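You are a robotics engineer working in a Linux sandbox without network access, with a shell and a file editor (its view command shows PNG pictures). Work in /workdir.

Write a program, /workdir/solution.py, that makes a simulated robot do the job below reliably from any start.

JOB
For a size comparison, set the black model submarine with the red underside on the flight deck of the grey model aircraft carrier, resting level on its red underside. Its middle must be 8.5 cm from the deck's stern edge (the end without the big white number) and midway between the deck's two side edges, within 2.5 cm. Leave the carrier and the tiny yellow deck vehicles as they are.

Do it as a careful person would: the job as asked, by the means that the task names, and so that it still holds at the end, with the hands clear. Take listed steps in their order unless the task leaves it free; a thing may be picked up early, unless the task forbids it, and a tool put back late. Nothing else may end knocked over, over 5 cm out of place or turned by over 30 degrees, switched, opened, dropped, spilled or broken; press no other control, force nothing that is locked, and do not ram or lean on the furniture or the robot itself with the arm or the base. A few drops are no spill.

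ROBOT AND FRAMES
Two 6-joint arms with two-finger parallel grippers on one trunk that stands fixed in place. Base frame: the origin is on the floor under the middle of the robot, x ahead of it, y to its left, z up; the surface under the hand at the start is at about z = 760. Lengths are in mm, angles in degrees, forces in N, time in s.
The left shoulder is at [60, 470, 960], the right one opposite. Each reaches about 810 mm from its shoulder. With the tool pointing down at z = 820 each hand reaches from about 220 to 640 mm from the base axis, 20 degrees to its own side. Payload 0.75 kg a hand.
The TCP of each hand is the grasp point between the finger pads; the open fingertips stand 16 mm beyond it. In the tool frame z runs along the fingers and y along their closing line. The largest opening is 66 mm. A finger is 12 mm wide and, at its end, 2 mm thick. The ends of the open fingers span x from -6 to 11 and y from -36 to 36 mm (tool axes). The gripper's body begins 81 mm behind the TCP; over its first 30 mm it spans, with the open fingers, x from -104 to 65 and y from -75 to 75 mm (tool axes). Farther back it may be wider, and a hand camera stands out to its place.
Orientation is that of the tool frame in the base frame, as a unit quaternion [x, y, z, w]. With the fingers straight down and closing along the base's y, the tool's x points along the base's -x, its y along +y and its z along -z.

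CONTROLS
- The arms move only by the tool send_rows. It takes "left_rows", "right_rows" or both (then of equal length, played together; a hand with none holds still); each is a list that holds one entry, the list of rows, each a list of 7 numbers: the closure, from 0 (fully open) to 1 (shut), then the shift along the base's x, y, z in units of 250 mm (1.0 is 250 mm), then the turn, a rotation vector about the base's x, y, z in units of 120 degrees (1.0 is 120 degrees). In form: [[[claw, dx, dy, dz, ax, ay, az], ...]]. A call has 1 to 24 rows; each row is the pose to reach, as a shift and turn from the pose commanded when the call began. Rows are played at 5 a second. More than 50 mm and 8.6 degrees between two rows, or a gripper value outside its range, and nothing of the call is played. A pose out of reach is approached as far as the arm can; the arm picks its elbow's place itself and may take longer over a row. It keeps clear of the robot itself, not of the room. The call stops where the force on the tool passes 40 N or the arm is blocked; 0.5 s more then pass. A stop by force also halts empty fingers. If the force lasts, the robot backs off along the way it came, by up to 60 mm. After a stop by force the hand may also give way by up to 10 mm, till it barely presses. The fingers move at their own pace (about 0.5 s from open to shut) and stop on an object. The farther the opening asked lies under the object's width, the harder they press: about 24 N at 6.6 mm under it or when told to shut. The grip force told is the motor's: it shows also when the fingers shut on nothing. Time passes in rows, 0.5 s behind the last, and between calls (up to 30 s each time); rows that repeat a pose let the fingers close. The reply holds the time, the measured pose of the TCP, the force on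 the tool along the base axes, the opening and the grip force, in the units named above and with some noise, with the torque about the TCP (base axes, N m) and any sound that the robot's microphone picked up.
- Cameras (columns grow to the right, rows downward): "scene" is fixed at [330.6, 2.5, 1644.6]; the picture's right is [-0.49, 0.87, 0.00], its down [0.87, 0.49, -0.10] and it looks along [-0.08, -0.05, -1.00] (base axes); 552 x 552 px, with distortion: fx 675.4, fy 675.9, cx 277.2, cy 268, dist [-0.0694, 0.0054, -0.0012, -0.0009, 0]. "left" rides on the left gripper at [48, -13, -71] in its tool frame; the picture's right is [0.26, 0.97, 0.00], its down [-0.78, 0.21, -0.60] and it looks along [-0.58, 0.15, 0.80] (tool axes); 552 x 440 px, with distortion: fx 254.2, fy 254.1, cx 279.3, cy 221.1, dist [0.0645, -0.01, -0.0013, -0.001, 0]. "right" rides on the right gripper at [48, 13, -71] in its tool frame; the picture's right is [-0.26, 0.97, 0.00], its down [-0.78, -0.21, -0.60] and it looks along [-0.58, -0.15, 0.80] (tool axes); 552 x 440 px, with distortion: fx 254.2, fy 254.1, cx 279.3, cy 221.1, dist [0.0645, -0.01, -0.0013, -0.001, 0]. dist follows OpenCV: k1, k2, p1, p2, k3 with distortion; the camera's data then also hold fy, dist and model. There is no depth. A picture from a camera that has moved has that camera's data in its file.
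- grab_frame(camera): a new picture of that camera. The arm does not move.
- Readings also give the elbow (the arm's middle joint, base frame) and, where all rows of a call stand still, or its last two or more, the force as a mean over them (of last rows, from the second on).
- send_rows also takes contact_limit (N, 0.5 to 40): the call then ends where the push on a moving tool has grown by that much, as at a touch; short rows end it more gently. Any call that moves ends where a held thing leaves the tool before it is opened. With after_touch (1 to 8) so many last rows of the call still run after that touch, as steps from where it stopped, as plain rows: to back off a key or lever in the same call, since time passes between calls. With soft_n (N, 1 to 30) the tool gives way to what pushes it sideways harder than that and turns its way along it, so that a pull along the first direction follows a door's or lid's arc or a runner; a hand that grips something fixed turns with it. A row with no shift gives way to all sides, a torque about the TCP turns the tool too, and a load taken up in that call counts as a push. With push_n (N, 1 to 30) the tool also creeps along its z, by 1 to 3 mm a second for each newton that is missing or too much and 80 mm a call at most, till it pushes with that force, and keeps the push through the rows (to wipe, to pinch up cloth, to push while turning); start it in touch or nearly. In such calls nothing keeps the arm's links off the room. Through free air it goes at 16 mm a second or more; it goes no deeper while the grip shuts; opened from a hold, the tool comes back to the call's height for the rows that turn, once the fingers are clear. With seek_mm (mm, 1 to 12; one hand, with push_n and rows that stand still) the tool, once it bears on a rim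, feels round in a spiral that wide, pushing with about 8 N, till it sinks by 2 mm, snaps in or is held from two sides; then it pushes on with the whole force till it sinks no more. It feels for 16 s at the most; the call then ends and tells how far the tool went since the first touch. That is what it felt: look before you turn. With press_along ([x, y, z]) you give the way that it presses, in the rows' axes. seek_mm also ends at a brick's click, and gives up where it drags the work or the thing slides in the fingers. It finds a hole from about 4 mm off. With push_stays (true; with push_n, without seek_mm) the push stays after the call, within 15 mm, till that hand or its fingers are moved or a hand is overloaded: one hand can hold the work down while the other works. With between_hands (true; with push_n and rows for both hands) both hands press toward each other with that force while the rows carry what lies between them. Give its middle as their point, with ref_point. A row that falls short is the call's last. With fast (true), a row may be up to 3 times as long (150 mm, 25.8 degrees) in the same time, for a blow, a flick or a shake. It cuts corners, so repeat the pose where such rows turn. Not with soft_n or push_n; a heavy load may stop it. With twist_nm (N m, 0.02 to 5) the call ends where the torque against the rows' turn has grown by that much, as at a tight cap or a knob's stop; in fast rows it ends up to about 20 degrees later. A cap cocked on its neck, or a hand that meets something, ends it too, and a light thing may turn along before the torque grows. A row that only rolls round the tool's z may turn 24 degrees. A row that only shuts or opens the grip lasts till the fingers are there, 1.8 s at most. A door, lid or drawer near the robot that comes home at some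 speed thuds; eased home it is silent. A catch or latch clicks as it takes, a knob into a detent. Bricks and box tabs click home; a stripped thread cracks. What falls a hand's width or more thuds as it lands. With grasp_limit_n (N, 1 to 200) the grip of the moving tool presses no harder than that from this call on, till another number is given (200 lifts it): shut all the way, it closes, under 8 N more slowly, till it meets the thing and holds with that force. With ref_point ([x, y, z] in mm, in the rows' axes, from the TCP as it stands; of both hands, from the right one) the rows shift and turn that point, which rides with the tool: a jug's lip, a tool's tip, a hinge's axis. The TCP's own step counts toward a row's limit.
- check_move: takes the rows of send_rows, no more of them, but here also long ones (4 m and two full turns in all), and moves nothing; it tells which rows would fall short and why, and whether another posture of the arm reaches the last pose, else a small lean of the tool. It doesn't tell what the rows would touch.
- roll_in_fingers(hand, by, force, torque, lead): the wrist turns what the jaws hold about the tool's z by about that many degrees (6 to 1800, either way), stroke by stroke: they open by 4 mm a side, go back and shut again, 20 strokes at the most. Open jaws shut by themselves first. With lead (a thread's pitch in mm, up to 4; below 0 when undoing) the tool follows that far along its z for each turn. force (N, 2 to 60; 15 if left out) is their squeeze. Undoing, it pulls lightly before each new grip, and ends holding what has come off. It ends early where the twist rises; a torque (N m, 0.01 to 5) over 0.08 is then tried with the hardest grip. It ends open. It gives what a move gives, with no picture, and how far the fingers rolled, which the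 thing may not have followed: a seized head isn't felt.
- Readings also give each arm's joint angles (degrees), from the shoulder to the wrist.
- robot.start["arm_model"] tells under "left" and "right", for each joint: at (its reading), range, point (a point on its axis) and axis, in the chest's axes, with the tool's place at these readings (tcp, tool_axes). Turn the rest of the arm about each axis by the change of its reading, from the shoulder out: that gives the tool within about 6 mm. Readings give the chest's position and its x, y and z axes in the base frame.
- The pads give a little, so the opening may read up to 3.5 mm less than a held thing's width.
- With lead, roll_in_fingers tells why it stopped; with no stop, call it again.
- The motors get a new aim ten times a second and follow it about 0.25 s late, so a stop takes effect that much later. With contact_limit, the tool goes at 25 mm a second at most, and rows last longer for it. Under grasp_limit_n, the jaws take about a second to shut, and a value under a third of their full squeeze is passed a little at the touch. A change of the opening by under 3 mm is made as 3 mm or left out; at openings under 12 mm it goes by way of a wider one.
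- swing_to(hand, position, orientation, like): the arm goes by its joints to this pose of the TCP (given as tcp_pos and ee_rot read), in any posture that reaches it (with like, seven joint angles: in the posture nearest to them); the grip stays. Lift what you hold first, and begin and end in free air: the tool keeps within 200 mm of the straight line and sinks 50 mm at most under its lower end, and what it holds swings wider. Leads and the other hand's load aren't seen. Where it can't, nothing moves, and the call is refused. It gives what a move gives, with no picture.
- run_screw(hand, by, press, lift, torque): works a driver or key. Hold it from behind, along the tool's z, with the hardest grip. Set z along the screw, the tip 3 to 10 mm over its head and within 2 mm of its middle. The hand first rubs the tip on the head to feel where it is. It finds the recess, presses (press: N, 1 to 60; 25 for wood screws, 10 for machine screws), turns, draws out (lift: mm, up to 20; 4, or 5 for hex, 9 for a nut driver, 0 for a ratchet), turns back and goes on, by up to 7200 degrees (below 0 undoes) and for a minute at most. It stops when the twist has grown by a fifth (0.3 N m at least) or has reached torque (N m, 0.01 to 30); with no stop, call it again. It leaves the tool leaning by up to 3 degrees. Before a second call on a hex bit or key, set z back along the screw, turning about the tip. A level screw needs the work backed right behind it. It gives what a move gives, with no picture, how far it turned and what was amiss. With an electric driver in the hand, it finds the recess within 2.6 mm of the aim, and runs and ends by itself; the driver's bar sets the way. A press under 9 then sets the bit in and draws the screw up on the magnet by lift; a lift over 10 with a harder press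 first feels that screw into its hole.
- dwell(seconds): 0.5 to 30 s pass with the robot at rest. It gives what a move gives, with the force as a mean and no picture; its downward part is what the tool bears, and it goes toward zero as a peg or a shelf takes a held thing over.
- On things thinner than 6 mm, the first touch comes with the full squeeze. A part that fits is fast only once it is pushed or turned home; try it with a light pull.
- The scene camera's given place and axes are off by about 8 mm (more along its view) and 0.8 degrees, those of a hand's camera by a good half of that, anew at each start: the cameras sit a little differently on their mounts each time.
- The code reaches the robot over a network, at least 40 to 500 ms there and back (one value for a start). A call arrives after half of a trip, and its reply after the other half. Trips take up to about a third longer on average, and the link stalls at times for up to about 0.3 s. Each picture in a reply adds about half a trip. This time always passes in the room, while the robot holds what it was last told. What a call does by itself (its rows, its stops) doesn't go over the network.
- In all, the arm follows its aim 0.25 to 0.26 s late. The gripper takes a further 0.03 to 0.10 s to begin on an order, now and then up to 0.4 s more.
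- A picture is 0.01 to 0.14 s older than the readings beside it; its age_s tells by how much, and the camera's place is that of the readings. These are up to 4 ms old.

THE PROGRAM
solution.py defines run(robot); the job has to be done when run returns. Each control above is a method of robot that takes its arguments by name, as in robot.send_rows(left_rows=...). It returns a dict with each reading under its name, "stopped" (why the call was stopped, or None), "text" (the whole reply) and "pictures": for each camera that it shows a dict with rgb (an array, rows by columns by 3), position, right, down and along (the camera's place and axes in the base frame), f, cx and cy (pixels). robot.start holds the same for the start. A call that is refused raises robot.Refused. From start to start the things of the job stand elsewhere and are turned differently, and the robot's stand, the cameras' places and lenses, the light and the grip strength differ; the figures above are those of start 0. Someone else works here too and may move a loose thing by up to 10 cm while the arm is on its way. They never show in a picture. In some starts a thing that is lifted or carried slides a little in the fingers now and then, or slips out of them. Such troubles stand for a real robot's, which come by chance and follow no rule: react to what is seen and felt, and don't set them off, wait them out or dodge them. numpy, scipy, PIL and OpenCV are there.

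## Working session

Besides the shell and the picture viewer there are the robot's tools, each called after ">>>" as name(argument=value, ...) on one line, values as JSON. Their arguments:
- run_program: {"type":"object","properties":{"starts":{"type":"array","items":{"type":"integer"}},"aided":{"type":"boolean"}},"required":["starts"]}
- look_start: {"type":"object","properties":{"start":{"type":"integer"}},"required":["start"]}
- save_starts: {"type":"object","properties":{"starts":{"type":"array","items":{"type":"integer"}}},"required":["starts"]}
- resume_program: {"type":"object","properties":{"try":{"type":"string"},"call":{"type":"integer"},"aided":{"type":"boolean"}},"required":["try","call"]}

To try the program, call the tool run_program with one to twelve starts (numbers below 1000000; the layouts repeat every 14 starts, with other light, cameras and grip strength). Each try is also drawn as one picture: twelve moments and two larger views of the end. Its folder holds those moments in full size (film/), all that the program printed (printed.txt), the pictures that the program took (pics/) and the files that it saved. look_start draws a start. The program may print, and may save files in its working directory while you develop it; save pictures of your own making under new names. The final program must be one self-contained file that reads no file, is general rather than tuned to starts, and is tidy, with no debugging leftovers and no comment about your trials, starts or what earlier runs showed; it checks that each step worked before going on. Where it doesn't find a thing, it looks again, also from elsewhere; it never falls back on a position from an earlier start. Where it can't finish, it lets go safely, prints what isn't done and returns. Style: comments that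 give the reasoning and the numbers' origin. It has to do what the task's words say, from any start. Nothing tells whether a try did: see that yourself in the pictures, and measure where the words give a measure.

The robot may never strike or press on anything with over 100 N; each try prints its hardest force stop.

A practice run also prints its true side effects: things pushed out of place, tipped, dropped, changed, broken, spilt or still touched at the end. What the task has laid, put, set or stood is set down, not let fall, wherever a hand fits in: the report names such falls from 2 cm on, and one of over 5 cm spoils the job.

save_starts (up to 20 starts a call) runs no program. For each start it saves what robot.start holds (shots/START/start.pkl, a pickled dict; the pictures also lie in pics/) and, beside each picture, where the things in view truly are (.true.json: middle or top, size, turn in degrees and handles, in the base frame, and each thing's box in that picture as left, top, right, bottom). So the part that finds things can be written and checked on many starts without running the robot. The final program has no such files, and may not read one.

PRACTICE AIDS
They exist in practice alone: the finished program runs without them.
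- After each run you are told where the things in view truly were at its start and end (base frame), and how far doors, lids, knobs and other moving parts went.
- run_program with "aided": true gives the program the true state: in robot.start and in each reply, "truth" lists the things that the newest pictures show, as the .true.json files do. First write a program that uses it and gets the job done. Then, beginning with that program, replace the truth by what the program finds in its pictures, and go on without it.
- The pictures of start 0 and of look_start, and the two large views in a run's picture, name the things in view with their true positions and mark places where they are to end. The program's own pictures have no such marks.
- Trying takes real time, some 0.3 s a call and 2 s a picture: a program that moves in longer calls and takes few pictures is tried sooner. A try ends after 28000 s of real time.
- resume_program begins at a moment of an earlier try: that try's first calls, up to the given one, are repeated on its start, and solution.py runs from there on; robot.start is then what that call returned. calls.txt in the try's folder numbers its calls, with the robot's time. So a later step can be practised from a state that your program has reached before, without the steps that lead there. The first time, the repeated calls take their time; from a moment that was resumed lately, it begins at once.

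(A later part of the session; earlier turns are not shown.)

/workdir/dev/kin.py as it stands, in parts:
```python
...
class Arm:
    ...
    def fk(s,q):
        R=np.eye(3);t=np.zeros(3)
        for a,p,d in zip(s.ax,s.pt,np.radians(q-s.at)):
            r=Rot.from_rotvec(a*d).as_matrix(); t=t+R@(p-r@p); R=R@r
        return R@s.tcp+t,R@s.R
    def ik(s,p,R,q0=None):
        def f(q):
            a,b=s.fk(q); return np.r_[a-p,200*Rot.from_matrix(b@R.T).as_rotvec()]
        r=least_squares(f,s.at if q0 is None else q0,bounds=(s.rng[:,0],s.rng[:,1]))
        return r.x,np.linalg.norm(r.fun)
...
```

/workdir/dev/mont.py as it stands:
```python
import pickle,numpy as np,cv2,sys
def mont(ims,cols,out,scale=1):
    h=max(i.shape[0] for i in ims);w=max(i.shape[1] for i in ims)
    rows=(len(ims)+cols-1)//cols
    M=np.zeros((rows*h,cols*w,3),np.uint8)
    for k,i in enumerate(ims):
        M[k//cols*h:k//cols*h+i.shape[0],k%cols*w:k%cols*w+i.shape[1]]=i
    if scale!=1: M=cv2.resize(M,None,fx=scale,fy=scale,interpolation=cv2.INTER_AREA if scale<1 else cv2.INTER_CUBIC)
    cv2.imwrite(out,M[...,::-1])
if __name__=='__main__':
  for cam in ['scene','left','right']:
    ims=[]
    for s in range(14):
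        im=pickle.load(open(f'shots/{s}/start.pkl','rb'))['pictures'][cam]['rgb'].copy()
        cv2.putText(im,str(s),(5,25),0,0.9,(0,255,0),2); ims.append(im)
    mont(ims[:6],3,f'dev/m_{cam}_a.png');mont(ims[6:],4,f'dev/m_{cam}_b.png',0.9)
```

>>> run_program(starts=[3,8,9,10,11], aided=true)

```text
start 3: the program ran to its end; ended at 45 s after 40 calls; force stops 0; side effects: none; picture: runs/004_start3/film.png
truly, at the start (base frame, mm): model submarine middle [346.0, 49.0, 777.0], turned 90.0 degrees; aft flight deck top [512.0, 35.0, 842.0], turned 90.0 degrees; model aircraft carrier middle [514.0, -154.0, 856.0], turned 90.0 degrees; tiny crash crane middle [527.0, -138.0, 852.0], turned 90.0 degrees; tiny tow tractor middle [511.0, -188.0, 847.0], turned 90.0 degrees; tiny tow tractor middle [528.0, -194.0, 847.0], turned 90.0 degrees; tiny fire truck middle [524.0, -222.0, 849.0], turned 90.0 degrees; sprue stub middle [522.0, -231.0, 848.0], turned 90.0 degrees; wooden display base middle [500.0, -169.0, 775.0], turned 90.0 degrees; ship nameplate middle [584.0, -156.0, 786.0], turned 90.0 degrees; tiny wide-winged bomber middle [603.0, -170.0, 788.0], turned 90.0 degrees; dark runner with a middle pin middle [613.0, -145.0, 765.0], turned 90.0 degrees; tiny swept-wing attack jet middle [606.0, -228.0, 786.0], turned 89.0 degrees; tiny mid-size delta jet middle [605.0, -259.0, 786.0], turned 90.0 degrees; aircraft sprue middle [626.0, -206.0, 778.0], turned 90.0 degrees; sanding stick middle [619.0, -202.0, 761.0], turned 90.0 degrees
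truly, at the end (base frame, mm): model submarine middle [346.0, 49.0, 777.0], turned 90.0 degrees; aft flight deck top [512.0, 35.0, 842.0], turned 90.0 degrees; model aircraft carrier middle [514.0, -154.0, 856.0], turned 90.0 degrees; tiny crash crane middle [527.0, -138.0, 852.0], turned 90.0 degrees; tiny tow tractor middle [511.0, -188.0, 847.0], turned 90.0 degrees; wooden display base middle [500.0, -169.0, 775.0], turned 90.0 degrees; turntable platter middle [460.0, -665.0, 810.0], turned to -0.0 degrees (shut 0.0, open 360.0); thick dark runner with an end pin middle [619.0, 63.0, 765.0], turned 90.0 degrees; plain light sprue rod middle [621.0, 110.0, 764.0], turned 90.0 degrees; dark T-shaped runner middle [629.0, 45.0, 765.0], turned 90.0 degrees; tiny fire truck middle [524.0, -222.0, 849.0], turned 90.0 degrees; light runner with three pins middle [632.0, 95.0, 765.0], turned 90.0 degrees; long light runner with a short branch middle [642.0, 70.0, 765.0], turned 90.0 degrees; ship nameplate middle [584.0, -156.0, 786.0], turned 90.0 degrees; short light pinned offcut middle [650.0, 50.0, 764.0], turned 90.0 degrees; long light runner with a long branch middle [653.0, 64.0, 765.0], turned 90.0 degrees
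truly, parts that move: dial turns from 0 (shut) to 355 (open) degrees: 0 at the start, 0 to 0 on the way, 0 at the end; turntable platter turns from 0 (shut) to 360 (open) degrees: -0 at the start, -0 to -0 on the way, -0 at the end
right to [ 300 -560 1080] err [-2.2  3.2  4.7] [1.  0.1 0. ] F [-10.1, 4.3, -10.9] q [-20.7, -19.6, 0.0, 105.5, 0.8, 94.6, -20.7] t 4.2
left to [ 300  560 1080] err [-3.1 -0.7  5. ] [-1.  -0.1  0.2] F [-9.3, -4.3, -8.9] q [-21.4, -19.7, 0.0, 105.5, 1.0, 94.6, -21.3] t 7.9
left to [492.  55. 992.] err [-0.8  4.  -2.8] [1.8 0.4 0.6] F [-17.3, 14.1, -2.4] q [36.8, 30.9, 0.0, 65.3, 24.6, 58.1, 115.8] t 12.8
left to [502.  45. 952.] err [1.3 4.3 0.4] [ 1.3 -0.1  0.9] F [1.1, -0.4, 4.0] q [36.9, 35.2, 0.0, 65.3, 25.9, 53.5, 113.7] t 14.2
left to [512.  35. 912.] err [-2.8  5.  -3.4] [1.8 0.7 0.8] F [-12.4, 11.0, 0.5] q [37.3, 40.2, 0.0, 64.7, 27.1, 50.1, 112.0] t 15.7
grip 43.0 0.1
grip 20.0 0.0
grip 0.0 17.5
grip 65.8 0.1
left to [512.  35. 887.] err [0.2 1.7 3.2] [ 1.4 -0.3  0.9] F [5.1, -3.0, 5.9] q [37.5, 41.9, 0.0, 65.5, 28.2, 46.9, 110.2] t 24.0
left to [512.  45. 932.] err [ -4.5   1.8 -26.4] [2.8 1.8 0.4] F [-3.5, 1.8, -8.5] q [36.8, 40.2, 0.0, 64.8, 26.8, 51.8, 112.0] t 25.5
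left to [482.  65. 952.] err [ -2.4   2.8 -23.8] [2.5 1.7 1. ] F [-2.9, 2.1, -8.2] q [37.6, 37.2, 0.0, 62.9, 20.1, 64.9, 105.5] t 27.1
left to [492.  65. 952.] err [ -1.5   0.6 -20.6] [2.8 1.6 0.1] F [18.2, -14.2, 0.0] q [37.7, 35.7, 0.0, 65.7, 19.6, 58.6, 135.6] t 29.4
left to [492.  55. 942.] err [ -2.1  -0.4 -18.8] [2.3 1.7 0.6] F [17.0, -13.2, -2.3] q [37.6, 30.4, 0.0, 82.2, 35.1, 35.4, 98.0] t 31.4
left to [492.  55. 942.] err [-3.2  0.2 -2.1] [ 1.3 -0.2  0. ] F [-13.4, 8.7, -2.0] q [36.7, 39.3, 0.0, 58.1, 24.7, 66.4, 119.8] t 33.3
left to [ 492.   55. 1002.] err [ -2.   -2.2 -25.1] [3.2 1.7 0.1] F [-3.1, 0.8, -9.0] q [35.7, 39.0, 0.0, 52.9, 27.8, 71.6, 121.2] t 34.8
left to [346.  49. 997.] err [  0.8   0.8 -11.6] [2.6 0.8 0.2] F [14.8, -13.3, 0.9] q [47.3, 15.3, 0.0, 90.1, 27.6, 53.2, 125.3] t 36.7
left to [346.  49. 917.] err [0.2 1.3 7.7] [ 1.2 -0.5  0.2] F [3.2, -3.0, 6.1] q [47.4, 18.5, 0.0, 98.3, 33.8, 41.7, 116.0] t 38.4
left to [346.  49. 867.] err [0.8 0.2 6.4] [ 1.1 -0.5  0.6] F [3.7, -1.6, 6.1] q [47.4, 23.5, 0.0, 101.5, 40.1, 35.0, 108.3] t 39.8
left to [346.  49. 837.] err [0.  1.  6.5] [ 1.1 -0.5  0.4] F [3.4, -3.3, 5.2] q [47.4, 26.8, 0.0, 102.9, 45.1, 31.6, 102.3] t 41.1
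left to [346.  49. 817.] err [0.  0.5 6.7] [ 1.1 -0.5  0.2] F [3.1, -3.1, 6.0] q [47.4, 29.3, 0.0, 103.3, 48.7, 29.7, 98.0] t 42.4
left to [346.  49. 977.] err [ -2.1   3.2 -17.4] [3.  1.2 0.6] F [-0.9, 1.8, -9.8] q [47.4, 16.3, 0.0, 93.6, 28.9, 49.6, 123.2] t 44.6

start 8: the program ran to its end; ended at 45 s after 40 calls; force stops 0; side effects: none; picture: runs/004_start8/film.png
truly, at the start (base frame, mm): model submarine middle [304.0, 178.0, 777.0], turned 135.0 degrees; aft flight deck top [337.0, 387.0, 842.0], turned 135.0 degrees; plain light sprue rod middle [362.0, 516.0, 764.0], turned 135.0 degrees; thick dark runner with an end pin middle [394.0, 482.0, 765.0], turned 135.0 degrees; light runner with three pins middle [380.0, 514.0, 765.0], turned 135.0 degrees; long light runner with a short branch middle [404.0, 504.0, 765.0], turned 135.0 degrees; dark T-shaped runner middle [414.0, 477.0, 765.0], turned 135.0 degrees; short dark pinned offcut middle [416.0, 451.0, 764.0], turned 135.0 degrees; thin dark sprue rod middle [401.0, 523.0, 764.0], turned 138.0 degrees; stubby thick light offcut middle [405.0, 529.0, 765.0], turned 135.0 degrees; long light runner with a long branch middle [417.0, 507.0, 765.0], turned 135.0 degrees; short light pinned offcut middle [424.0, 494.0, 764.0], turned 135.0 degrees; thin dark sprue rod middle [420.0, 511.0, 764.0], turned 135.0 degrees; booklet cover middle [401.0, 570.0, 763.0], turned to -0.0 degrees (shut 0.0, open 180.0); instruction booklet middle [401.0, 570.0, 761.0], turned 134.0 degrees; tiny crash crane middle [470.0, 274.0, 852.0], turned 135.0 degrees
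truly, at the end (base frame, mm): model submarine middle [304.0, 178.0, 777.0], turned 135.0 degrees; model aircraft carrier middle [473.0, 255.0, 856.0], turned 135.0 degrees; tiny crash crane middle [470.0, 274.0, 852.0], turned 135.0 degrees; tiny fire truck middle [528.0, 214.0, 849.0], turned 135.0 degrees; wooden display base middle [473.0, 234.0, 775.0], turned 135.0 degrees; tiny wide-winged bomber middle [547.0, 305.0, 788.0], turned 135.0 degrees; dark runner with a middle pin middle [537.0, 331.0, 765.0], turned 135.0 degrees; tiny swept-wing attack jet middle [589.0, 267.0, 786.0], turned 134.0 degrees; aircraft sprue middle [588.0, 297.0, 778.0], turned 135.0 degrees; tiny mid-size delta jet middle [611.0, 244.0, 786.0], turned 135.0 degrees; sanding stick middle [580.0, 295.0, 761.0], turned 135.0 degrees; tiny folded-wing radar plane middle [565.0, 348.0, 772.0], turned 135.0 degrees; plain dark runner middle [584.0, 303.0, 765.0], turned 135.0 degrees; history plaque middle [626.0, 186.0, 786.0], turned 135.0 degrees; long dark runner middle [603.0, 272.0, 765.0], turned 135.0 degrees; sprue corner middle [471.0, 453.0, 762.0], turned 135.0 degrees
truly, parts that move: booklet cover turns from 0 (shut) to 180 (open) degrees: -0 at the start, -0 to -0 on the way, -0 at the end
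right to [ 300 -560 1080] err [-1.5  1.   9.1] [ 1.3 -0.2  0.1] F [-9.3, 4.7, -9.1] q [-21.5, -19.3, 0.0, 104.4, 1.3, 95.3, -21.5] t 5.0
left to [ 300  560 1080] err [-1.9 -0.9 -1.5] [-0.2 -0.2 -0.1] F [-9.9, -4.5, -10.2] q [-20.7, -19.8, 0.0, 106.8, 0.2, 93.0, -20.8] t 6.8
left to [309. 387. 992.] err [-2.   1.2 -1.1] [-0.6  0.1  0.5] F [-12.9, 6.2, -4.5] q [26.0, 4.4, 0.0, 104.8, -10.3, 103.9, -18.2] t 10.0
left to [323. 387. 952.] err [-0.5 -1.5  3.3] [-0.7 -0.3 -0.3] F [2.1, -2.4, 6.2] q [25.6, 9.3, 0.0, 105.6, -10.8, 97.8, -18.2] t 11.8
left to [337. 387. 912.] err [-0.1 -2.   2.7] [-0.7 -0.2 -0.2] F [0.8, -0.7, 5.8] q [24.7, 15.2, 0.0, 105.8, -11.2, 91.8, -17.8] t 13.4
grip 42.9 0.0
grip 19.9 0.1
grip 0.0 16.7
grip 65.9 0.0
left to [337. 387. 887.] err [ 0.  -1.1  3.1] [-0.6 -0.5 -0.1] F [0.7, -1.4, 5.7] q [24.7, 17.5, 0.0, 107.7, -11.3, 87.4, -16.8] t 21.9
left to [330. 394. 932.] err [-3.6  0.9 -9.2] [ 0.4  1.6 -0. ] F [-1.9, 0.0, -8.5] q [24.1, 13.6, 0.0, 107.4, -11.7, 93.8, -18.4] t 23.6
left to [295. 387. 952.] err [ 0.2 -0.2 -3.3] [0.3 1.1 0.3] F [13.0, -6.2, 0.2] q [29.2, -1.3, 0.0, 117.6, -12.2, 86.8, -27.6] t 25.6
left to [302. 394. 952.] err [-3.1 -0.1  0.9] [-0.2 -0.  -0.4] F [-12.3, 6.4, -3.3] q [26.1, 3.1, 0.0, 113.2, -10.7, 93.4, 0.5] t 27.9
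left to [309. 387. 942.] err [-2.8  0.7  1.3] [-0.3 -0.  -0. ] F [-14.0, 4.7, -1.8] q [23.4, 12.7, 0.0, 106.1, -6.4, 101.5, -24.4] t 30.1
left to [309. 387. 942.] err [ 0.4  0.3 -4.4] [0.1 1.2 0.2] F [13.9, -7.0, -1.2] q [30.0, 5.4, 0.0, 113.8, -15.4, 89.5, -8.5] t 32.1
left to [ 309.  387. 1002.] err [-1.3 -0.3 -5.2] [ 0.2  0.9 -0.3] F [-3.8, 1.3, -8.2] q [26.6, 4.9, 0.0, 103.5, -10.8, 105.8, -18.6] t 33.8
left to [304. 178. 997.] err [-1.5  2.3 -2.5] [0.3 0.  0. ] F [-13.5, 16.3, -5.5] q [48.9, 28.4, 0.0, 68.9, 2.4, 117.9, 4.4] t 36.2
left to [304. 178. 917.] err [ 0.2 -0.8  1.2] [-0.1 -0.5  0.3] F [3.1, -3.3, 6.5] q [49.0, 32.4, 0.0, 76.8, 2.3, 105.4, 4.2] t 38.0
left to [304. 178. 867.] err [ 0.5 -0.7  0.5] [-0.1 -0.5  0.2] F [3.3, -3.6, 4.8] q [49.0, 36.5, 0.0, 80.1, 2.3, 98.1, 3.8] t 39.6
left to [304. 178. 837.] err [ 0.6 -1.   1.1] [-0.1 -0.4  0.2] F [3.3, -2.8, 5.5] q [49.0, 39.3, 0.0, 81.0, 2.3, 94.3, 3.7] t 41.0
left to [304. 178. 817.] err [ 0.5 -1.   1.1] [-0.1 -0.4  0.2] F [3.1, -3.4, 3.8] q [49.0, 41.5, 0.0, 81.4, 2.2, 91.8, 3.6] t 42.4
left to [304. 178. 977.] err [  0.1  -0.7 -17. ] [ 1.9  1.5 -0. ] F [-1.1, 1.9, -8.8] q [49.0, 31.9, 0.0, 70.6, 2.4, 114.9, 4.4] t 44.8

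start 9: the program ran to its end; ended at 57 s after 40 calls; force stops 0; side effects: none; picture: runs/004_start9/film.png
truly, at the start (base frame, mm): model submarine middle [302.0, -21.0, 777.0], turned 90.0 degrees; aft flight deck top [462.0, -15.0, 842.0], turned 90.0 degrees; tiny crash crane middle [477.0, -188.0, 852.0], turned 90.0 degrees; model aircraft carrier middle [464.0, -204.0, 856.0], turned 90.0 degrees; tiny tow tractor middle [461.0, -238.0, 847.0], turned 90.0 degrees; tiny tow tractor middle [478.0, -244.0, 847.0], turned 90.0 degrees; tiny fire truck middle [474.0, -272.0, 849.0], turned 90.0 degrees; sprue stub middle [472.0, -282.0, 848.0], turned 90.0 degrees; plain light sprue rod middle [571.0, 59.0, 764.0], turned 90.0 degrees; thick dark runner with an end pin middle [569.0, 12.0, 765.0], turned 90.0 degrees; light runner with three pins middle [582.0, 45.0, 765.0], turned 90.0 degrees; wooden display base middle [449.0, -219.0, 775.0], turned 90.0 degrees; dark T-shaped runner middle [579.0, -5.0, 765.0], turned 90.0 degrees; long light runner with a short branch middle [592.0, 20.0, 765.0], turned 90.0 degrees; stubby thick light offcut middle [610.0, 38.0, 765.0], turned 90.0 degrees; long light runner with a long branch middle [603.0, 14.0, 765.0], turned 90.0 degrees
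truly, at the end (base frame, mm): model submarine middle [302.0, -21.0, 777.0], turned 90.0 degrees; model aircraft carrier middle [464.0, -204.0, 856.0], turned 90.0 degrees; tiny crash crane middle [477.0, -188.0, 852.0], turned 90.0 degrees; tiny tow tractor middle [461.0, -238.0, 847.0], turned 90.0 degrees; tiny tow tractor middle [478.0, -244.0, 847.0], turned 90.0 degrees; wooden display base middle [449.0, -219.0, 775.0], turned 90.0 degrees; tiny fire truck middle [474.0, -272.0, 849.0], turned 90.0 degrees; thick dark runner with an end pin middle [569.0, 12.0, 765.0], turned 90.0 degrees; turntable platter middle [410.0, -715.0, 810.0], turned to -0.0 degrees (shut 0.0, open 360.0); dark T-shaped runner middle [579.0, -5.0, 765.0], turned 90.0 degrees; sprue stub middle [472.0, -282.0, 848.0], turned 90.0 degrees; light runner with three pins middle [582.0, 45.0, 765.0], turned 90.0 degrees; long light runner with a short branch middle [592.0, 20.0, 765.0], turned 90.0 degrees; short light pinned offcut middle [600.0, 0.0, 764.0], turned 90.0 degrees; long light runner with a long branch middle [603.0, 14.0, 765.0], turned 90.0 degrees; thin dark sprue rod middle [603.0, 36.0, 764.0], turned 93.0 degrees
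truly, parts that move: turntable platter turns from 0 (shut) to 360 (open) degrees: -0 at the start, -0 to -0 on the way, -0 at the end; turntable switch slides from 0 (shut) to 10 (open) mm: 0 at the start, 0 to 0 on the way, 0 at the end
right to [ 300 -560 1080] err [-4.4 -1.1  3.8] [1.1 0.2 0. ] F [-9.3, 5.1, -6.9] q [-21.9, -19.6, 0.0, 105.6, 1.0, 94.6, -21.8] t 4.3
left to [ 300  560 1080] err [-3.1  0.8  7.1] [-1.1 -0.3  0.3] F [-8.0, -5.4, -8.4] q [-21.9, -19.7, 0.0, 105.1, 1.2, 94.7, -21.6] t 8.7
left to [442.   5. 992.] err [-2.3  3.2 -0.4] [1.6 0.1 0.5] F [-12.4, 14.6, -2.8] q [45.1, 29.3, 0.0, 67.7, 20.6, 53.8, 124.4] t 14.3
left to [452.  -5. 952.] err [-1.8  3.6  3. ] [ 1.3 -0.1  0.8] F [-3.7, 4.0, 4.0] q [45.1, 33.5, 0.0, 67.7, 21.8, 49.4, 122.7] t 16.3
left to [462. -15. 912.] err [-3.4  4.9 -0.3] [1.6 0.1 0.7] F [-13.0, 12.8, 1.6] q [45.1, 38.7, 0.0, 66.9, 23.2, 45.9, 120.5] t 18.4
grip 42.9 0.0
grip 20.0 0.1
grip 0.0 19.3
grip 65.5 0.1
left to [462. -15. 887.] err [-0.6  1.7  4.6] [ 1.3 -0.3  0.6] F [1.6, -2.5, 6.2] q [45.1, 40.7, 0.0, 67.5, 24.5, 43.0, 118.6] t 29.3
left to [462.  -5. 932.] err [ -4.3   2.8 -27.4] [3.2 1.6 0.6] F [0.9, -1.2, -9.1] q [44.5, 39.0, 0.0, 67.0, 23.0, 47.8, 120.4] t 31.4
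left to [432.  15. 952.] err [ -1.1   3.8 -23.5] [2.8 1.4 1. ] F [1.7, -1.8, -8.1] q [45.4, 36.2, 0.0, 64.4, 17.4, 61.8, 113.5] t 33.5
left to [442.  15. 952.] err [ -0.4   2.5 -19.4] [3.1 1.5 0.4] F [16.5, -16.3, 0.0] q [45.5, 34.6, 0.0, 67.3, 15.9, 55.8, 144.7] t 36.4
left to [442.   5. 942.] err [ -1.9   2.  -20.2] [2.8 1.5 0.9] F [14.4, -14.7, -3.6] q [46.1, 29.6, 0.0, 83.6, 27.4, 30.9, 110.6] t 39.0
left to [442.   5. 942.] err [-2.3  2.4  2.1] [ 1.4 -0.5  0.4] F [-17.4, 15.1, -3.9] q [44.2, 37.4, 0.0, 60.9, 22.3, 62.3, 127.4] t 41.4
left to [ 442.    5. 1002.] err [ -2.2   1.3 -23.8] [3.4 1.2 0.4] F [-1.0, -2.0, -7.7] q [43.2, 36.1, 0.0, 57.5, 25.4, 66.2, 127.8] t 43.5
left to [302. -21. 997.] err [  1.8   0.7 -16. ] [3.2 0.5 0.5] F [10.9, -16.2, 0.1] q [57.6, 21.1, 0.0, 81.9, 21.3, 51.4, 138.7] t 45.6
left to [302. -21. 917.] err [0.5 0.5 6.3] [ 1.3 -0.7  0.6] F [1.6, -1.2, 6.5] q [57.8, 23.5, 0.0, 90.4, 26.4, 39.2, 131.5] t 47.9
left to [302. -21. 867.] err [0.1 1.3 7.6] [ 1.3 -0.6  0.7] F [2.4, -2.3, 5.4] q [57.8, 27.7, 0.0, 93.9, 31.7, 32.4, 125.2] t 49.9
left to [302. -21. 837.] err [-0.9  2.1  7.9] [ 1.2 -0.7  0.7] F [1.9, -2.0, 5.7] q [57.8, 30.7, 0.0, 95.4, 36.1, 28.8, 120.1] t 51.8
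left to [302. -21. 817.] err [-0.4  1.   7.3] [ 1.2 -0.6  0.6] F [2.1, -2.5, 5.1] q [57.8, 33.2, 0.0, 95.7, 39.4, 26.6, 116.3] t 53.7
left to [302. -21. 977.] err [ -2.3   3.7 -18.9] [3.4 0.6 0.6] F [-0.3, -1.7, -8.5] q [57.9, 21.5, 0.0, 85.8, 22.5, 47.5, 137.0] t 56.5

start 10: the program ran to its end; ended at 52 s after 40 calls; force stops 0; side effects: none; picture: runs/004_start10/film.png
truly, at the start (base frame, mm): model submarine middle [300.0, -76.0, 777.0], turned 90.0 degrees; aft flight deck top [462.0, 85.0, 842.0], turned 90.0 degrees; tiny tow tractor middle [461.0, -138.0, 847.0], turned 90.0 degrees; tiny tow tractor middle [478.0, -144.0, 847.0], turned 90.0 degrees; tiny fire truck middle [474.0, -172.0, 849.0], turned 90.0 degrees; tiny crash crane middle [477.0, -88.0, 852.0], turned 90.0 degrees; sprue stub middle [472.0, -182.0, 848.0], turned 90.0 degrees; sprue stub middle [480.0, -152.0, 844.0], turned 90.0 degrees; model aircraft carrier middle [464.0, -104.0, 856.0], turned 90.0 degrees; wooden display base middle [449.0, -119.0, 775.0], turned 90.0 degrees; history plaque middle [524.0, -261.0, 786.0], turned 90.0 degrees; aircraft sprue middle [576.0, -156.0, 778.0], turned 90.0 degrees; tiny folded-wing radar plane middle [595.0, -103.0, 772.0], turned 90.0 degrees; tiny narrow delta jet middle [603.0, -136.0, 769.0], turned 90.0 degrees; tiny short-winged fighter middle [602.0, -174.0, 768.0], turned 90.0 degrees; tiny wide delta jet middle [600.0, -210.0, 768.0], turned 90.0 degrees
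truly, at the end (base frame, mm): model submarine middle [300.0, -76.0, 777.0], turned 90.0 degrees; model aircraft carrier middle [464.0, -104.0, 856.0], turned 90.0 degrees; tiny tow tractor middle [461.0, -138.0, 847.0], turned 90.0 degrees; tiny crash crane middle [477.0, -88.0, 852.0], turned 90.0 degrees; tiny fire truck middle [474.0, -172.0, 849.0], turned 90.0 degrees; wooden display base middle [449.0, -119.0, 775.0], turned 90.0 degrees; turntable platter middle [410.0, -615.0, 810.0], turned to -0.0 degrees (shut 0.0, open 360.0); tiny wide-winged bomber middle [552.0, -120.0, 788.0], turned 90.0 degrees; tiny swept-wing attack jet middle [555.0, -178.0, 786.0], turned 89.0 degrees; dark runner with a middle pin middle [563.0, -95.0, 765.0], turned 90.0 degrees; tiny mid-size delta jet middle [555.0, -209.0, 786.0], turned 90.0 degrees; aircraft sprue middle [576.0, -156.0, 778.0], turned 90.0 degrees; history plaque middle [524.0, -261.0, 786.0], turned 90.0 degrees; sanding stick middle [569.0, -152.0, 761.0], turned 90.0 degrees; display turntable middle [434.0, -615.0, 775.0], turned 90.0 degrees; plain dark runner middle [577.0, -149.0, 765.0], turned 90.0 degrees
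truly, parts that move: turntable platter turns from 0 (shut) to 360 (open) degrees: -0 at the start, -0 to -0 on the way, -0 at the end; turntable switch slides from 0 (shut) to 10 (open) mm: 0 at the start, 0 to 0 on the way, 0 at the end; dial turns from 0 (shut) to 355 (open) degrees: 0 at the start, 0 to 0 on the way, 0 at the end; booklet cover turns from 0 (shut) to 180 (open) degrees: -0 at the start, -0 to -0 on the way, -0 at the end
right to [ 300 -560 1080] err [-2.3  0.3  4.5] [ 1.1 -0.2  0. ] F [-9.6, 5.3, -11.6] q [-21.5, -19.6, 0.0, 105.5, 1.1, 94.4, -21.5] t 4.0
left to [ 300  560 1080] err [-3.3 -0.4  3.9] [-1.3  0.3  0.1] F [-9.2, -4.9, -7.9] q [-21.5, -19.4, 0.0, 105.4, 1.0, 94.8, -21.3] t 8.4
left to [442. 105. 992.] err [-4.4  4.2  0. ] [1.4 0.3 0.5] F [-11.0, 8.8, -1.8] q [35.7, 15.9, 0.0, 88.9, 28.2, 50.6, 109.6] t 13.2
left to [452.  95. 952.] err [-1.8  2.9  4.2] [ 1.  -0.2  0.8] F [0.2, 0.4, 5.4] q [36.0, 20.6, 0.0, 88.9, 30.3, 45.7, 106.7] t 15.0
left to [462.  85. 912.] err [-3.9  4.6  1.4] [1.4 0.2 0.8] F [-7.3, 6.8, 3.9] q [36.2, 25.9, 0.0, 89.0, 32.8, 41.5, 103.3] t 16.8
grip 42.9 0.0
grip 20.0 0.0
grip 0.0 24.8
grip 66.0 0.1
left to [462.  85. 887.] err [-1.9  2.1  5.5] [ 1.  -0.3  0.7] F [3.3, -1.2, 5.8] q [36.3, 28.1, 0.0, 90.0, 35.4, 38.3, 100.0] t 26.4
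left to [462.  95. 932.] err [ -5.4   2.7 -18.4] [2.3 1.6 0.6] F [-1.4, 0.2, -9.0] q [35.5, 25.6, 0.0, 89.0, 32.1, 43.6, 103.8] t 28.2
left to [432. 115. 952.] err [ -2.5   3.5 -17.4] [2.2 1.3 1. ] F [0.8, 0.5, -7.9] q [36.4, 22.3, 0.0, 86.9, 22.3, 56.4, 100.3] t 30.2
left to [442. 115. 952.] err [ -1.7   2.  -13.2] [2.5 1.4 0.1] F [14.2, -9.5, -0.2] q [36.4, 21.1, 0.0, 88.8, 22.3, 50.8, 130.3] t 32.8
left to [442. 105. 942.] err [ -3.    1.2 -13.2] [2.1 1.4 0.4] F [12.8, -8.3, -3.4] q [36.2, 17.7, 0.0, 102.2, 43.4, 30.4, 87.2] t 35.2
left to [442. 105. 942.] err [-3.1  2.8  0.2] [ 1.3 -0.2  0.4] F [-11.4, 8.0, -2.6] q [35.2, 24.0, 0.0, 84.0, 27.5, 57.3, 113.5] t 37.5
left to [ 442.  105. 1002.] err [ -1.4   1.6 -19.1] [2.7 1.5 0. ] F [-0.6, -1.1, -8.1] q [33.7, 22.3, 0.0, 79.8, 30.8, 63.1, 113.6] t 39.3
left to [300. -76. 997.] err [-1.4  4.5 -2. ] [ 1.8 -0.4  0.5] F [-8.1, 17.9, -2.9] q [61.3, 28.3, 0.0, 68.2, 18.2, 54.8, 144.8] t 42.0
left to [300. -76. 917.] err [-0.8  2.6  3.7] [ 1.3 -0.7  0.6] F [1.7, -3.9, 5.1] q [61.4, 31.8, 0.0, 77.0, 21.9, 42.5, 139.2] t 44.0
left to [300. -76. 867.] err [-0.5  2.6  4. ] [ 1.2 -0.6  0.6] F [2.3, -2.9, 6.0] q [61.3, 35.7, 0.0, 80.4, 25.7, 35.9, 134.5] t 45.8
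left to [300. -76. 837.] err [-1.9  3.2  2.7] [ 1.3 -0.5  0.4] F [0.6, -0.5, 5.4] q [61.4, 38.5, 0.0, 82.0, 28.5, 32.0, 131.1] t 47.4
left to [300. -76. 817.] err [-1.8  2.6  3. ] [ 1.2 -0.6  0.5] F [2.3, -2.2, 5.2] q [61.4, 40.6, 0.0, 82.3, 30.7, 29.8, 128.6] t 49.0
left to [300. -76. 977.] err [ -3.5   2.5 -23.5] [3.4 0.5 0.3] F [-1.5, 1.1, -7.9] q [61.6, 31.0, 0.0, 71.0, 19.0, 51.2, 143.5] t 51.6

start 11: the program ran to its end; ended at 50 s after 40 calls; force stops 0; side effects: none; picture: runs/004_start11/film.png
truly, at the start (base frame, mm): model submarine middle [336.0, -32.0, 777.0], turned 90.0 degrees; aft flight deck top [512.0, 35.0, 842.0], turned 90.0 degrees; tiny tow tractor middle [511.0, -188.0, 847.0], turned 90.0 degrees; model aircraft carrier middle [514.0, -154.0, 856.0], turned 90.0 degrees; tiny crash crane middle [527.0, -138.0, 852.0], turned 90.0 degrees; tiny tow tractor middle [528.0, -194.0, 847.0], turned 90.0 degrees; tiny fire truck middle [524.0, -222.0, 849.0], turned 90.0 degrees; sprue stub middle [530.0, -202.0, 844.0], turned 90.0 degrees; sprue stub middle [522.0, -232.0, 848.0], turned 90.0 degrees; wooden display base middle [499.0, -169.0, 775.0], turned 90.0 degrees; ship nameplate middle [584.0, -157.0, 786.0], turned 90.0 degrees; tiny wide-winged bomber middle [602.0, -170.0, 788.0], turned 90.0 degrees; tiny swept-wing attack jet middle [605.0, -228.0, 786.0], turned 89.0 degrees; dark runner with a middle pin middle [613.0, -145.0, 765.0], turned 90.0 degrees; history plaque middle [574.0, -311.0, 786.0], turned 90.0 degrees; tiny mid-size delta jet middle [605.0, -259.0, 786.0], turned 90.0 degrees
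truly, at the end (base frame, mm): model submarine middle [336.0, -32.0, 777.0], turned 90.0 degrees; aft flight deck top [512.0, 35.0, 842.0], turned 90.0 degrees; model aircraft carrier middle [514.0, -154.0, 856.0], turned 90.0 degrees; tiny crash crane middle [527.0, -138.0, 852.0], turned 90.0 degrees; tiny tow tractor middle [511.0, -188.0, 847.0], turned 90.0 degrees; tiny tow tractor middle [528.0, -194.0, 847.0], turned 90.0 degrees; wooden display base middle [499.0, -169.0, 775.0], turned 90.0 degrees; sprue stub middle [530.0, -202.0, 844.0], turned 90.0 degrees; tiny fire truck middle [524.0, -222.0, 849.0], turned 90.0 degrees; sprue stub middle [522.0, -232.0, 848.0], turned 90.0 degrees; ship nameplate middle [584.0, -157.0, 786.0], turned 90.0 degrees; turntable platter middle [460.0, -665.0, 810.0], turned to -0.0 degrees (shut 0.0, open 360.0); short dark pinned offcut middle [613.0, 25.0, 764.0], turned 90.0 degrees; tiny wide-winged bomber middle [602.0, -170.0, 788.0], turned 90.0 degrees; thick dark runner with an end pin middle [619.0, 62.0, 765.0], turned 90.0 degrees; dark runner with a middle pin middle [613.0, -145.0, 765.0], turned 90.0 degrees
truly, parts that move: turntable platter turns from 0 (shut) to 360 (open) degrees: -0 at the start, -0 to -0 on the way, -0 at the end; dial turns from 0 (shut) to 355 (open) degrees: 0 at the start, 0 to 0 on the way, 0 at the end; booklet cover turns from 0 (shut) to 180 (open) degrees: -0 at the start, -0 to -0 on the way, -0 at the end
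right to [ 300 -560 1080] err [-0.9  2.7  5.8] [ 0.8 -0.1 -0.1] F [-8.6, 4.8, -9.2] q [-20.6, -19.5, 0.0, 105.1, 0.7, 94.6, -20.5] t 4.0
left to [ 300  560 1080] err [-1.8 -0.4  3.6] [-1.1 -0.1  0. ] F [-9.3, -4.7, -9.7] q [-21.4, -19.4, 0.0, 105.5, 1.0, 94.2, -21.4] t 8.1
left to [492.  55. 992.] err [-2.7  3.4 -3.2] [1.8 0.3 0.7] F [-17.7, 13.5, -4.4] q [37.0, 30.5, 0.0, 66.2, 24.6, 57.5, 115.8] t 13.3
left to [502.  45. 952.] err [-2.7  3.9 -3.8] [1.9 0.4 0.9] F [-17.8, 13.8, -1.1] q [37.3, 35.1, 0.0, 66.0, 25.6, 53.4, 114.1] t 15.0
left to [512.  35. 912.] err [-3.5  4.2 -3.7] [1.9 0.3 0.9] F [-15.0, 12.0, 1.2] q [37.5, 40.1, 0.0, 64.9, 26.9, 49.7, 112.1] t 16.8
grip 42.9 0.1
grip 20.0 0.1
grip 0.0 16.5
grip 66.0 0.0
left to [512.  35. 887.] err [-0.9  1.1  1.4] [ 1.4 -0.4  0.5] F [6.1, -3.0, 6.1] q [37.5, 41.9, 0.0, 65.8, 28.5, 46.7, 109.6] t 25.9
left to [512.  45. 932.] err [ -6.1   0.2 -28.2] [2.9 1.8 0.1] F [-3.4, 2.6, -8.5] q [37.0, 40.3, 0.0, 64.9, 26.8, 51.6, 111.9] t 27.6
left to [482.  65. 952.] err [ -1.8   3.6 -23.1] [2.6 1.9 1.2] F [-2.0, 2.5, -9.6] q [37.6, 37.3, 0.0, 62.6, 20.0, 65.2, 105.8] t 29.6
left to [492.  65. 952.] err [ -1.    1.6 -19.4] [2.6 1.7 0.2] F [17.0, -13.4, 0.1] q [37.5, 35.6, 0.0, 65.8, 19.6, 58.5, 135.6] t 32.2
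left to [492.  55. 942.] err [ -1.8   0.1 -18.2] [2.3 1.6 0.9] F [18.6, -13.6, -2.3] q [37.7, 30.3, 0.0, 82.3, 34.7, 35.3, 98.4] t 34.6
left to [492.  55. 942.] err [-3.3  1.1 -1.3] [1.6 0.1 0.2] F [-22.3, 15.6, -4.2] q [36.6, 39.5, 0.0, 57.6, 24.6, 67.0, 120.3] t 36.7
left to [ 492.   55. 1002.] err [ -1.3   0.3 -27.6] [ 3.3  1.7 -0. ] F [-2.8, 0.4, -8.8] q [35.4, 38.8, 0.0, 53.4, 27.9, 71.4, 120.7] t 38.5
left to [336. -32. 997.] err [  2.6   0.5 -16.9] [2.9 0.7 0.2] F [14.4, -19.0, 2.4] q [54.7, 26.9, 0.0, 73.0, 22.5, 55.4, 136.3] t 40.7
left to [336. -32. 917.] err [0.3 1.4 3.7] [ 1.2 -0.5  0.4] F [1.9, 0.0, 4.8] q [54.9, 28.7, 0.0, 82.4, 27.1, 43.2, 129.4] t 42.7
left to [336. -32. 867.] err [0.5 1.1 4.1] [ 1.3 -0.4  0.4] F [3.3, -4.0, 4.8] q [54.9, 32.9, 0.0, 85.5, 31.3, 36.8, 123.9] t 44.4
left to [336. -32. 837.] err [1.  0.2 4.7] [ 1.2 -0.4  0.5] F [3.4, -3.7, 4.2] q [54.9, 35.9, 0.0, 86.5, 34.4, 33.4, 120.1] t 46.0
left to [336. -32. 817.] err [0.2 0.8 4.3] [ 1.2 -0.4  0.5] F [3.6, -3.6, 6.1] q [54.9, 37.9, 0.0, 87.2, 37.0, 31.2, 117.2] t 47.6
left to [336. -32. 977.] err [ -1.3   3.1 -20.9] [3.4 1.  0.3] F [-2.0, 2.1, -8.7] q [54.9, 27.4, 0.0, 76.7, 23.3, 52.0, 134.9] t 50.1
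```

```bash
cd /workdir; cat > dev/fr.py <<'E'
import sys;sys.path.insert(0,'/workdir/dev')
from kin import *
np.set_printoptions(suppress=True,linewidth=200,precision=1,floatmode='fixed')
for s in (3,8):
    M=pickle.load(open(f'runs/004_start{s}/moves.pkl','rb'));A=Arm(M['start'],'left');qp=A.at;qcp=A.at
    for m in M['moves']:
        if m['hand']!='left':continue
        q=np.array(m['read']['left_joint angles'])[A.idx];qc,e=A.ik(*m['cmd'],q)
        p,R=A.fk(q)
        print(' '.join(f'{x:5.1f}' for x in qc-q),'| dq',' '.join(f'{x:6.1f}' for x in q-qp),'| fk',p-m['read']['left_tcp_pos'],round(np.degrees((Rot.from_matrix(R)*Rot.from_quat(m['read']['left_ee_rot']).inv()).magnitude()),1));qp=q
    print()
E
python3 dev/fr.py; python3 - <<'E'
import sys;sys.path.insert(0,'/workdir/dev')
import pickle,cv2
from mont import mont
L=pickle.load(open('/workdir/runs/004_start3/log.pkl','rb'));print([e['tag'] for e in L])
L9=pickle.load(open('/workdir/runs/004_start8/log.pkl','rb'))
mont([L[3]['pic']['rgb'],L[5]['pic']['rgb'],L[6]['pic']['rgb'],L[-1]['pic']['rgb'],L9[3]['pic']['rgb'],L9[-1]['pic']['rgb']],3,'/workdir/dev/t.png')
E
```

```text
  0.9   0.3   0.6  -1.0  -1.3   0.7 | dq  -72.0  -29.5   26.5    1.0    2.5  -71.8 | fk [-0.1 -0.3 -0.2] 0.2
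 -0.1  -0.1   0.3   2.0  -1.1  -1.7 | dq   58.2   50.6  -40.2   23.6  -36.5  137.1 | fk [0.4 0.1 0.5] 0.1
 -0.0   0.2   0.2   2.0  -0.6  -1.9 | dq    0.1    4.3    0.0    1.3   -4.6   -2.1 | fk [0.2 0.2 0.0] 0.0
 -0.2   0.5  -0.8   2.2  -0.5  -2.2 | dq    0.4    5.0   -0.6    1.2   -3.4   -1.7 | fk [0.0 0.2 0.1] 0.1
 -0.4   0.4   0.4   2.7  -0.4  -2.8 | dq    0.2    1.7    0.8    1.1   -3.2   -1.8 | fk [ 0.0 -0.4  0.1] 0.1
 -0.6  -2.0  -0.3   2.1  -0.1  -1.9 | dq   -0.7   -1.7   -0.7   -1.4    4.9    1.8 | fk [0.2 0.0 0.1] 0.1
 -0.3  -1.7  -0.8   1.4   0.2  -1.6 | dq    0.8   -3.0   -1.9   -6.7   13.1   -6.5 | fk [ 0.4  0.5 -0.0] 0.0
 -0.5  -2.4   1.1   1.8  -1.4  -1.5 | dq    0.1   -1.5    2.8   -0.5   -6.3   30.1 | fk [-0.3 -0.2  0.1] 0.1
 -0.6  -1.7   0.4   3.0  -0.2  -3.4 | dq   -0.1   -5.3   16.5   15.5  -23.2  -37.6 | fk [0.3 0.3 0.1] 0.2
 -0.6   0.3  -0.4   1.5  -0.2  -1.0 | dq   -0.9    8.9  -24.1  -10.4   31.0   21.8 | fk [-0.2  0.1  0.6] 0.1
 -0.9  -2.6   0.7   2.1  -0.8  -1.6 | dq   -1.0   -0.3   -5.2    3.1    5.2    1.4 | fk [-0.4 -0.2 -0.9] 0.1
 -0.3  -1.6   1.0   2.2  -1.2  -2.1 | dq   11.6  -23.7   37.2   -0.2  -18.4    4.1 | fk [ 0.4 -0.1  0.1] 0.1
 -0.4   0.8   0.9   3.2  -1.1  -3.2 | dq    0.1    3.2    8.2    6.2  -11.5   -9.3 | fk [-0.2 -0.4 -0.2] 0.1
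 -0.4   0.8   0.7   3.7  -0.5  -4.0 | dq    0.0    5.0    3.2    6.3   -6.7   -7.7 | fk [-0.0  0.1  0.2] 0.1
 -0.4   1.0   0.3   3.8  -0.3  -4.1 | dq    0.0    3.3    1.4    5.0   -3.4   -6.0 | fk [-0.0 -0.3  0.2] 0.1
 -0.4   1.1   0.3   4.0  -0.2  -4.3 | dq    0.0    2.5    0.4    3.6   -1.9   -4.3 | fk [-0.1 -0.1  0.1] 0.1
 -0.4  -1.5  -0.1   2.4  -0.6  -2.3 | dq    0.0  -13.0   -9.7  -19.8   19.9   25.2 | fk [0.4 0.2 0.2] 0.1

  0.2   0.5  -0.7  -0.2   0.2   0.2 | dq  -22.0    0.7   -7.9    0.1    6.7  -22.1 | fk [-0.3  0.1  0.1] 0.1
  0.5   0.5  -0.6  -0.6   0.3   0.1 | dq   46.7   24.2   -2.0  -10.5   10.9    2.6 | fk [0.0 0.1 0.8] 0.1
 -0.1   0.7   0.0  -0.3  -0.1   0.5 | dq   -0.4    4.9    0.8   -0.5   -6.1    0.0 | fk [-0.3  0.1  0.1] 0.0
 -0.1   0.5   0.1  -0.3  -0.1   0.5 | dq   -0.9    5.9    0.2   -0.4   -6.0    0.4 | fk [0.0 0.4 0.2] 0.1
 -0.1   0.8  -0.2  -0.2   0.1   0.3 | dq    0.0    2.3    1.9   -0.1   -4.4    1.0 | fk [-0.2 -0.1  0.2] 0.1
  0.0  -1.3  -0.8  -0.1   0.4   0.1 | dq   -0.6   -3.9   -0.3   -0.4    6.4   -1.6 | fk [ 0.0  0.2 -0.1] 0.2
  0.2  -1.0   0.3  -0.3  -0.4   0.2 | dq    5.1  -14.9   10.2   -0.5   -7.0   -9.2 | fk [-0.2  0.4  0.1] 0.1
 -0.2   0.7  -0.7  -0.0  -0.0   0.2 | dq   -3.1    4.4   -4.4    1.5    6.6   28.1 | fk [-0.2  0.6  0.3] 0.1
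  0.0   0.8  -0.7  -0.2   0.1   0.2 | dq   -2.7    9.6   -7.1    4.3    8.1  -24.9 | fk [-0.2 -0.2  0.6] 0.1
  0.4  -1.1   0.3  -0.4  -0.2   0.6 | dq    6.6   -7.3    7.7   -9.0  -12.0   15.9 | fk [-0.1  0.2  0.3] 0.1
 -0.1  -0.6  -0.5  -0.1   0.2   0.1 | dq   -3.4   -0.5  -10.3    4.6   16.3  -10.1 | fk [-0.2 -0.1  0.5] 0.1
  0.0   0.4  -1.3   0.2   0.6   0.0 | dq   22.3   23.5  -34.6   13.2   12.1   23.0 | fk [ 0.1  0.4 -0.0] 0.0
 -0.1   0.3  -0.0   0.0   0.1  -0.4 | dq    0.1    4.0    7.9   -0.1  -12.5   -0.2 | fk [-0.1  0.3  0.4] 0.1
 -0.1   0.2  -0.1  -0.0   0.2  -0.3 | dq    0.0    4.1    3.3    0.0   -7.3   -0.4 | fk [-0.6  0.1 -0.1] 0.2
 -0.1   0.2   0.1  -0.0   0.0  -0.4 | dq    0.0    2.8    0.9    0.0   -3.8   -0.1 | fk [-0.2 -0.3  0.8] 0.1
 -0.1   0.1   0.1   0.1  -0.0  -0.4 | dq    0.0    2.2    0.4   -0.1   -2.5   -0.1 | fk [0.1 0.0 0.2] 0.1
 -0.1  -2.4  -0.2   0.1   0.2  -0.2 | dq    0.0   -9.6  -10.8    0.2   23.1    0.8 | fk [-0.1  0.5 -0.1] 0.1

['park', 'd0', 'd1', 'd2', 'c0.35', 'c0.7', 'c1.0', 'd3', 'd4', 'd5', 'd6', 'd7', 'd8', 's220', 's140', 's90', 's60', 's40']
```

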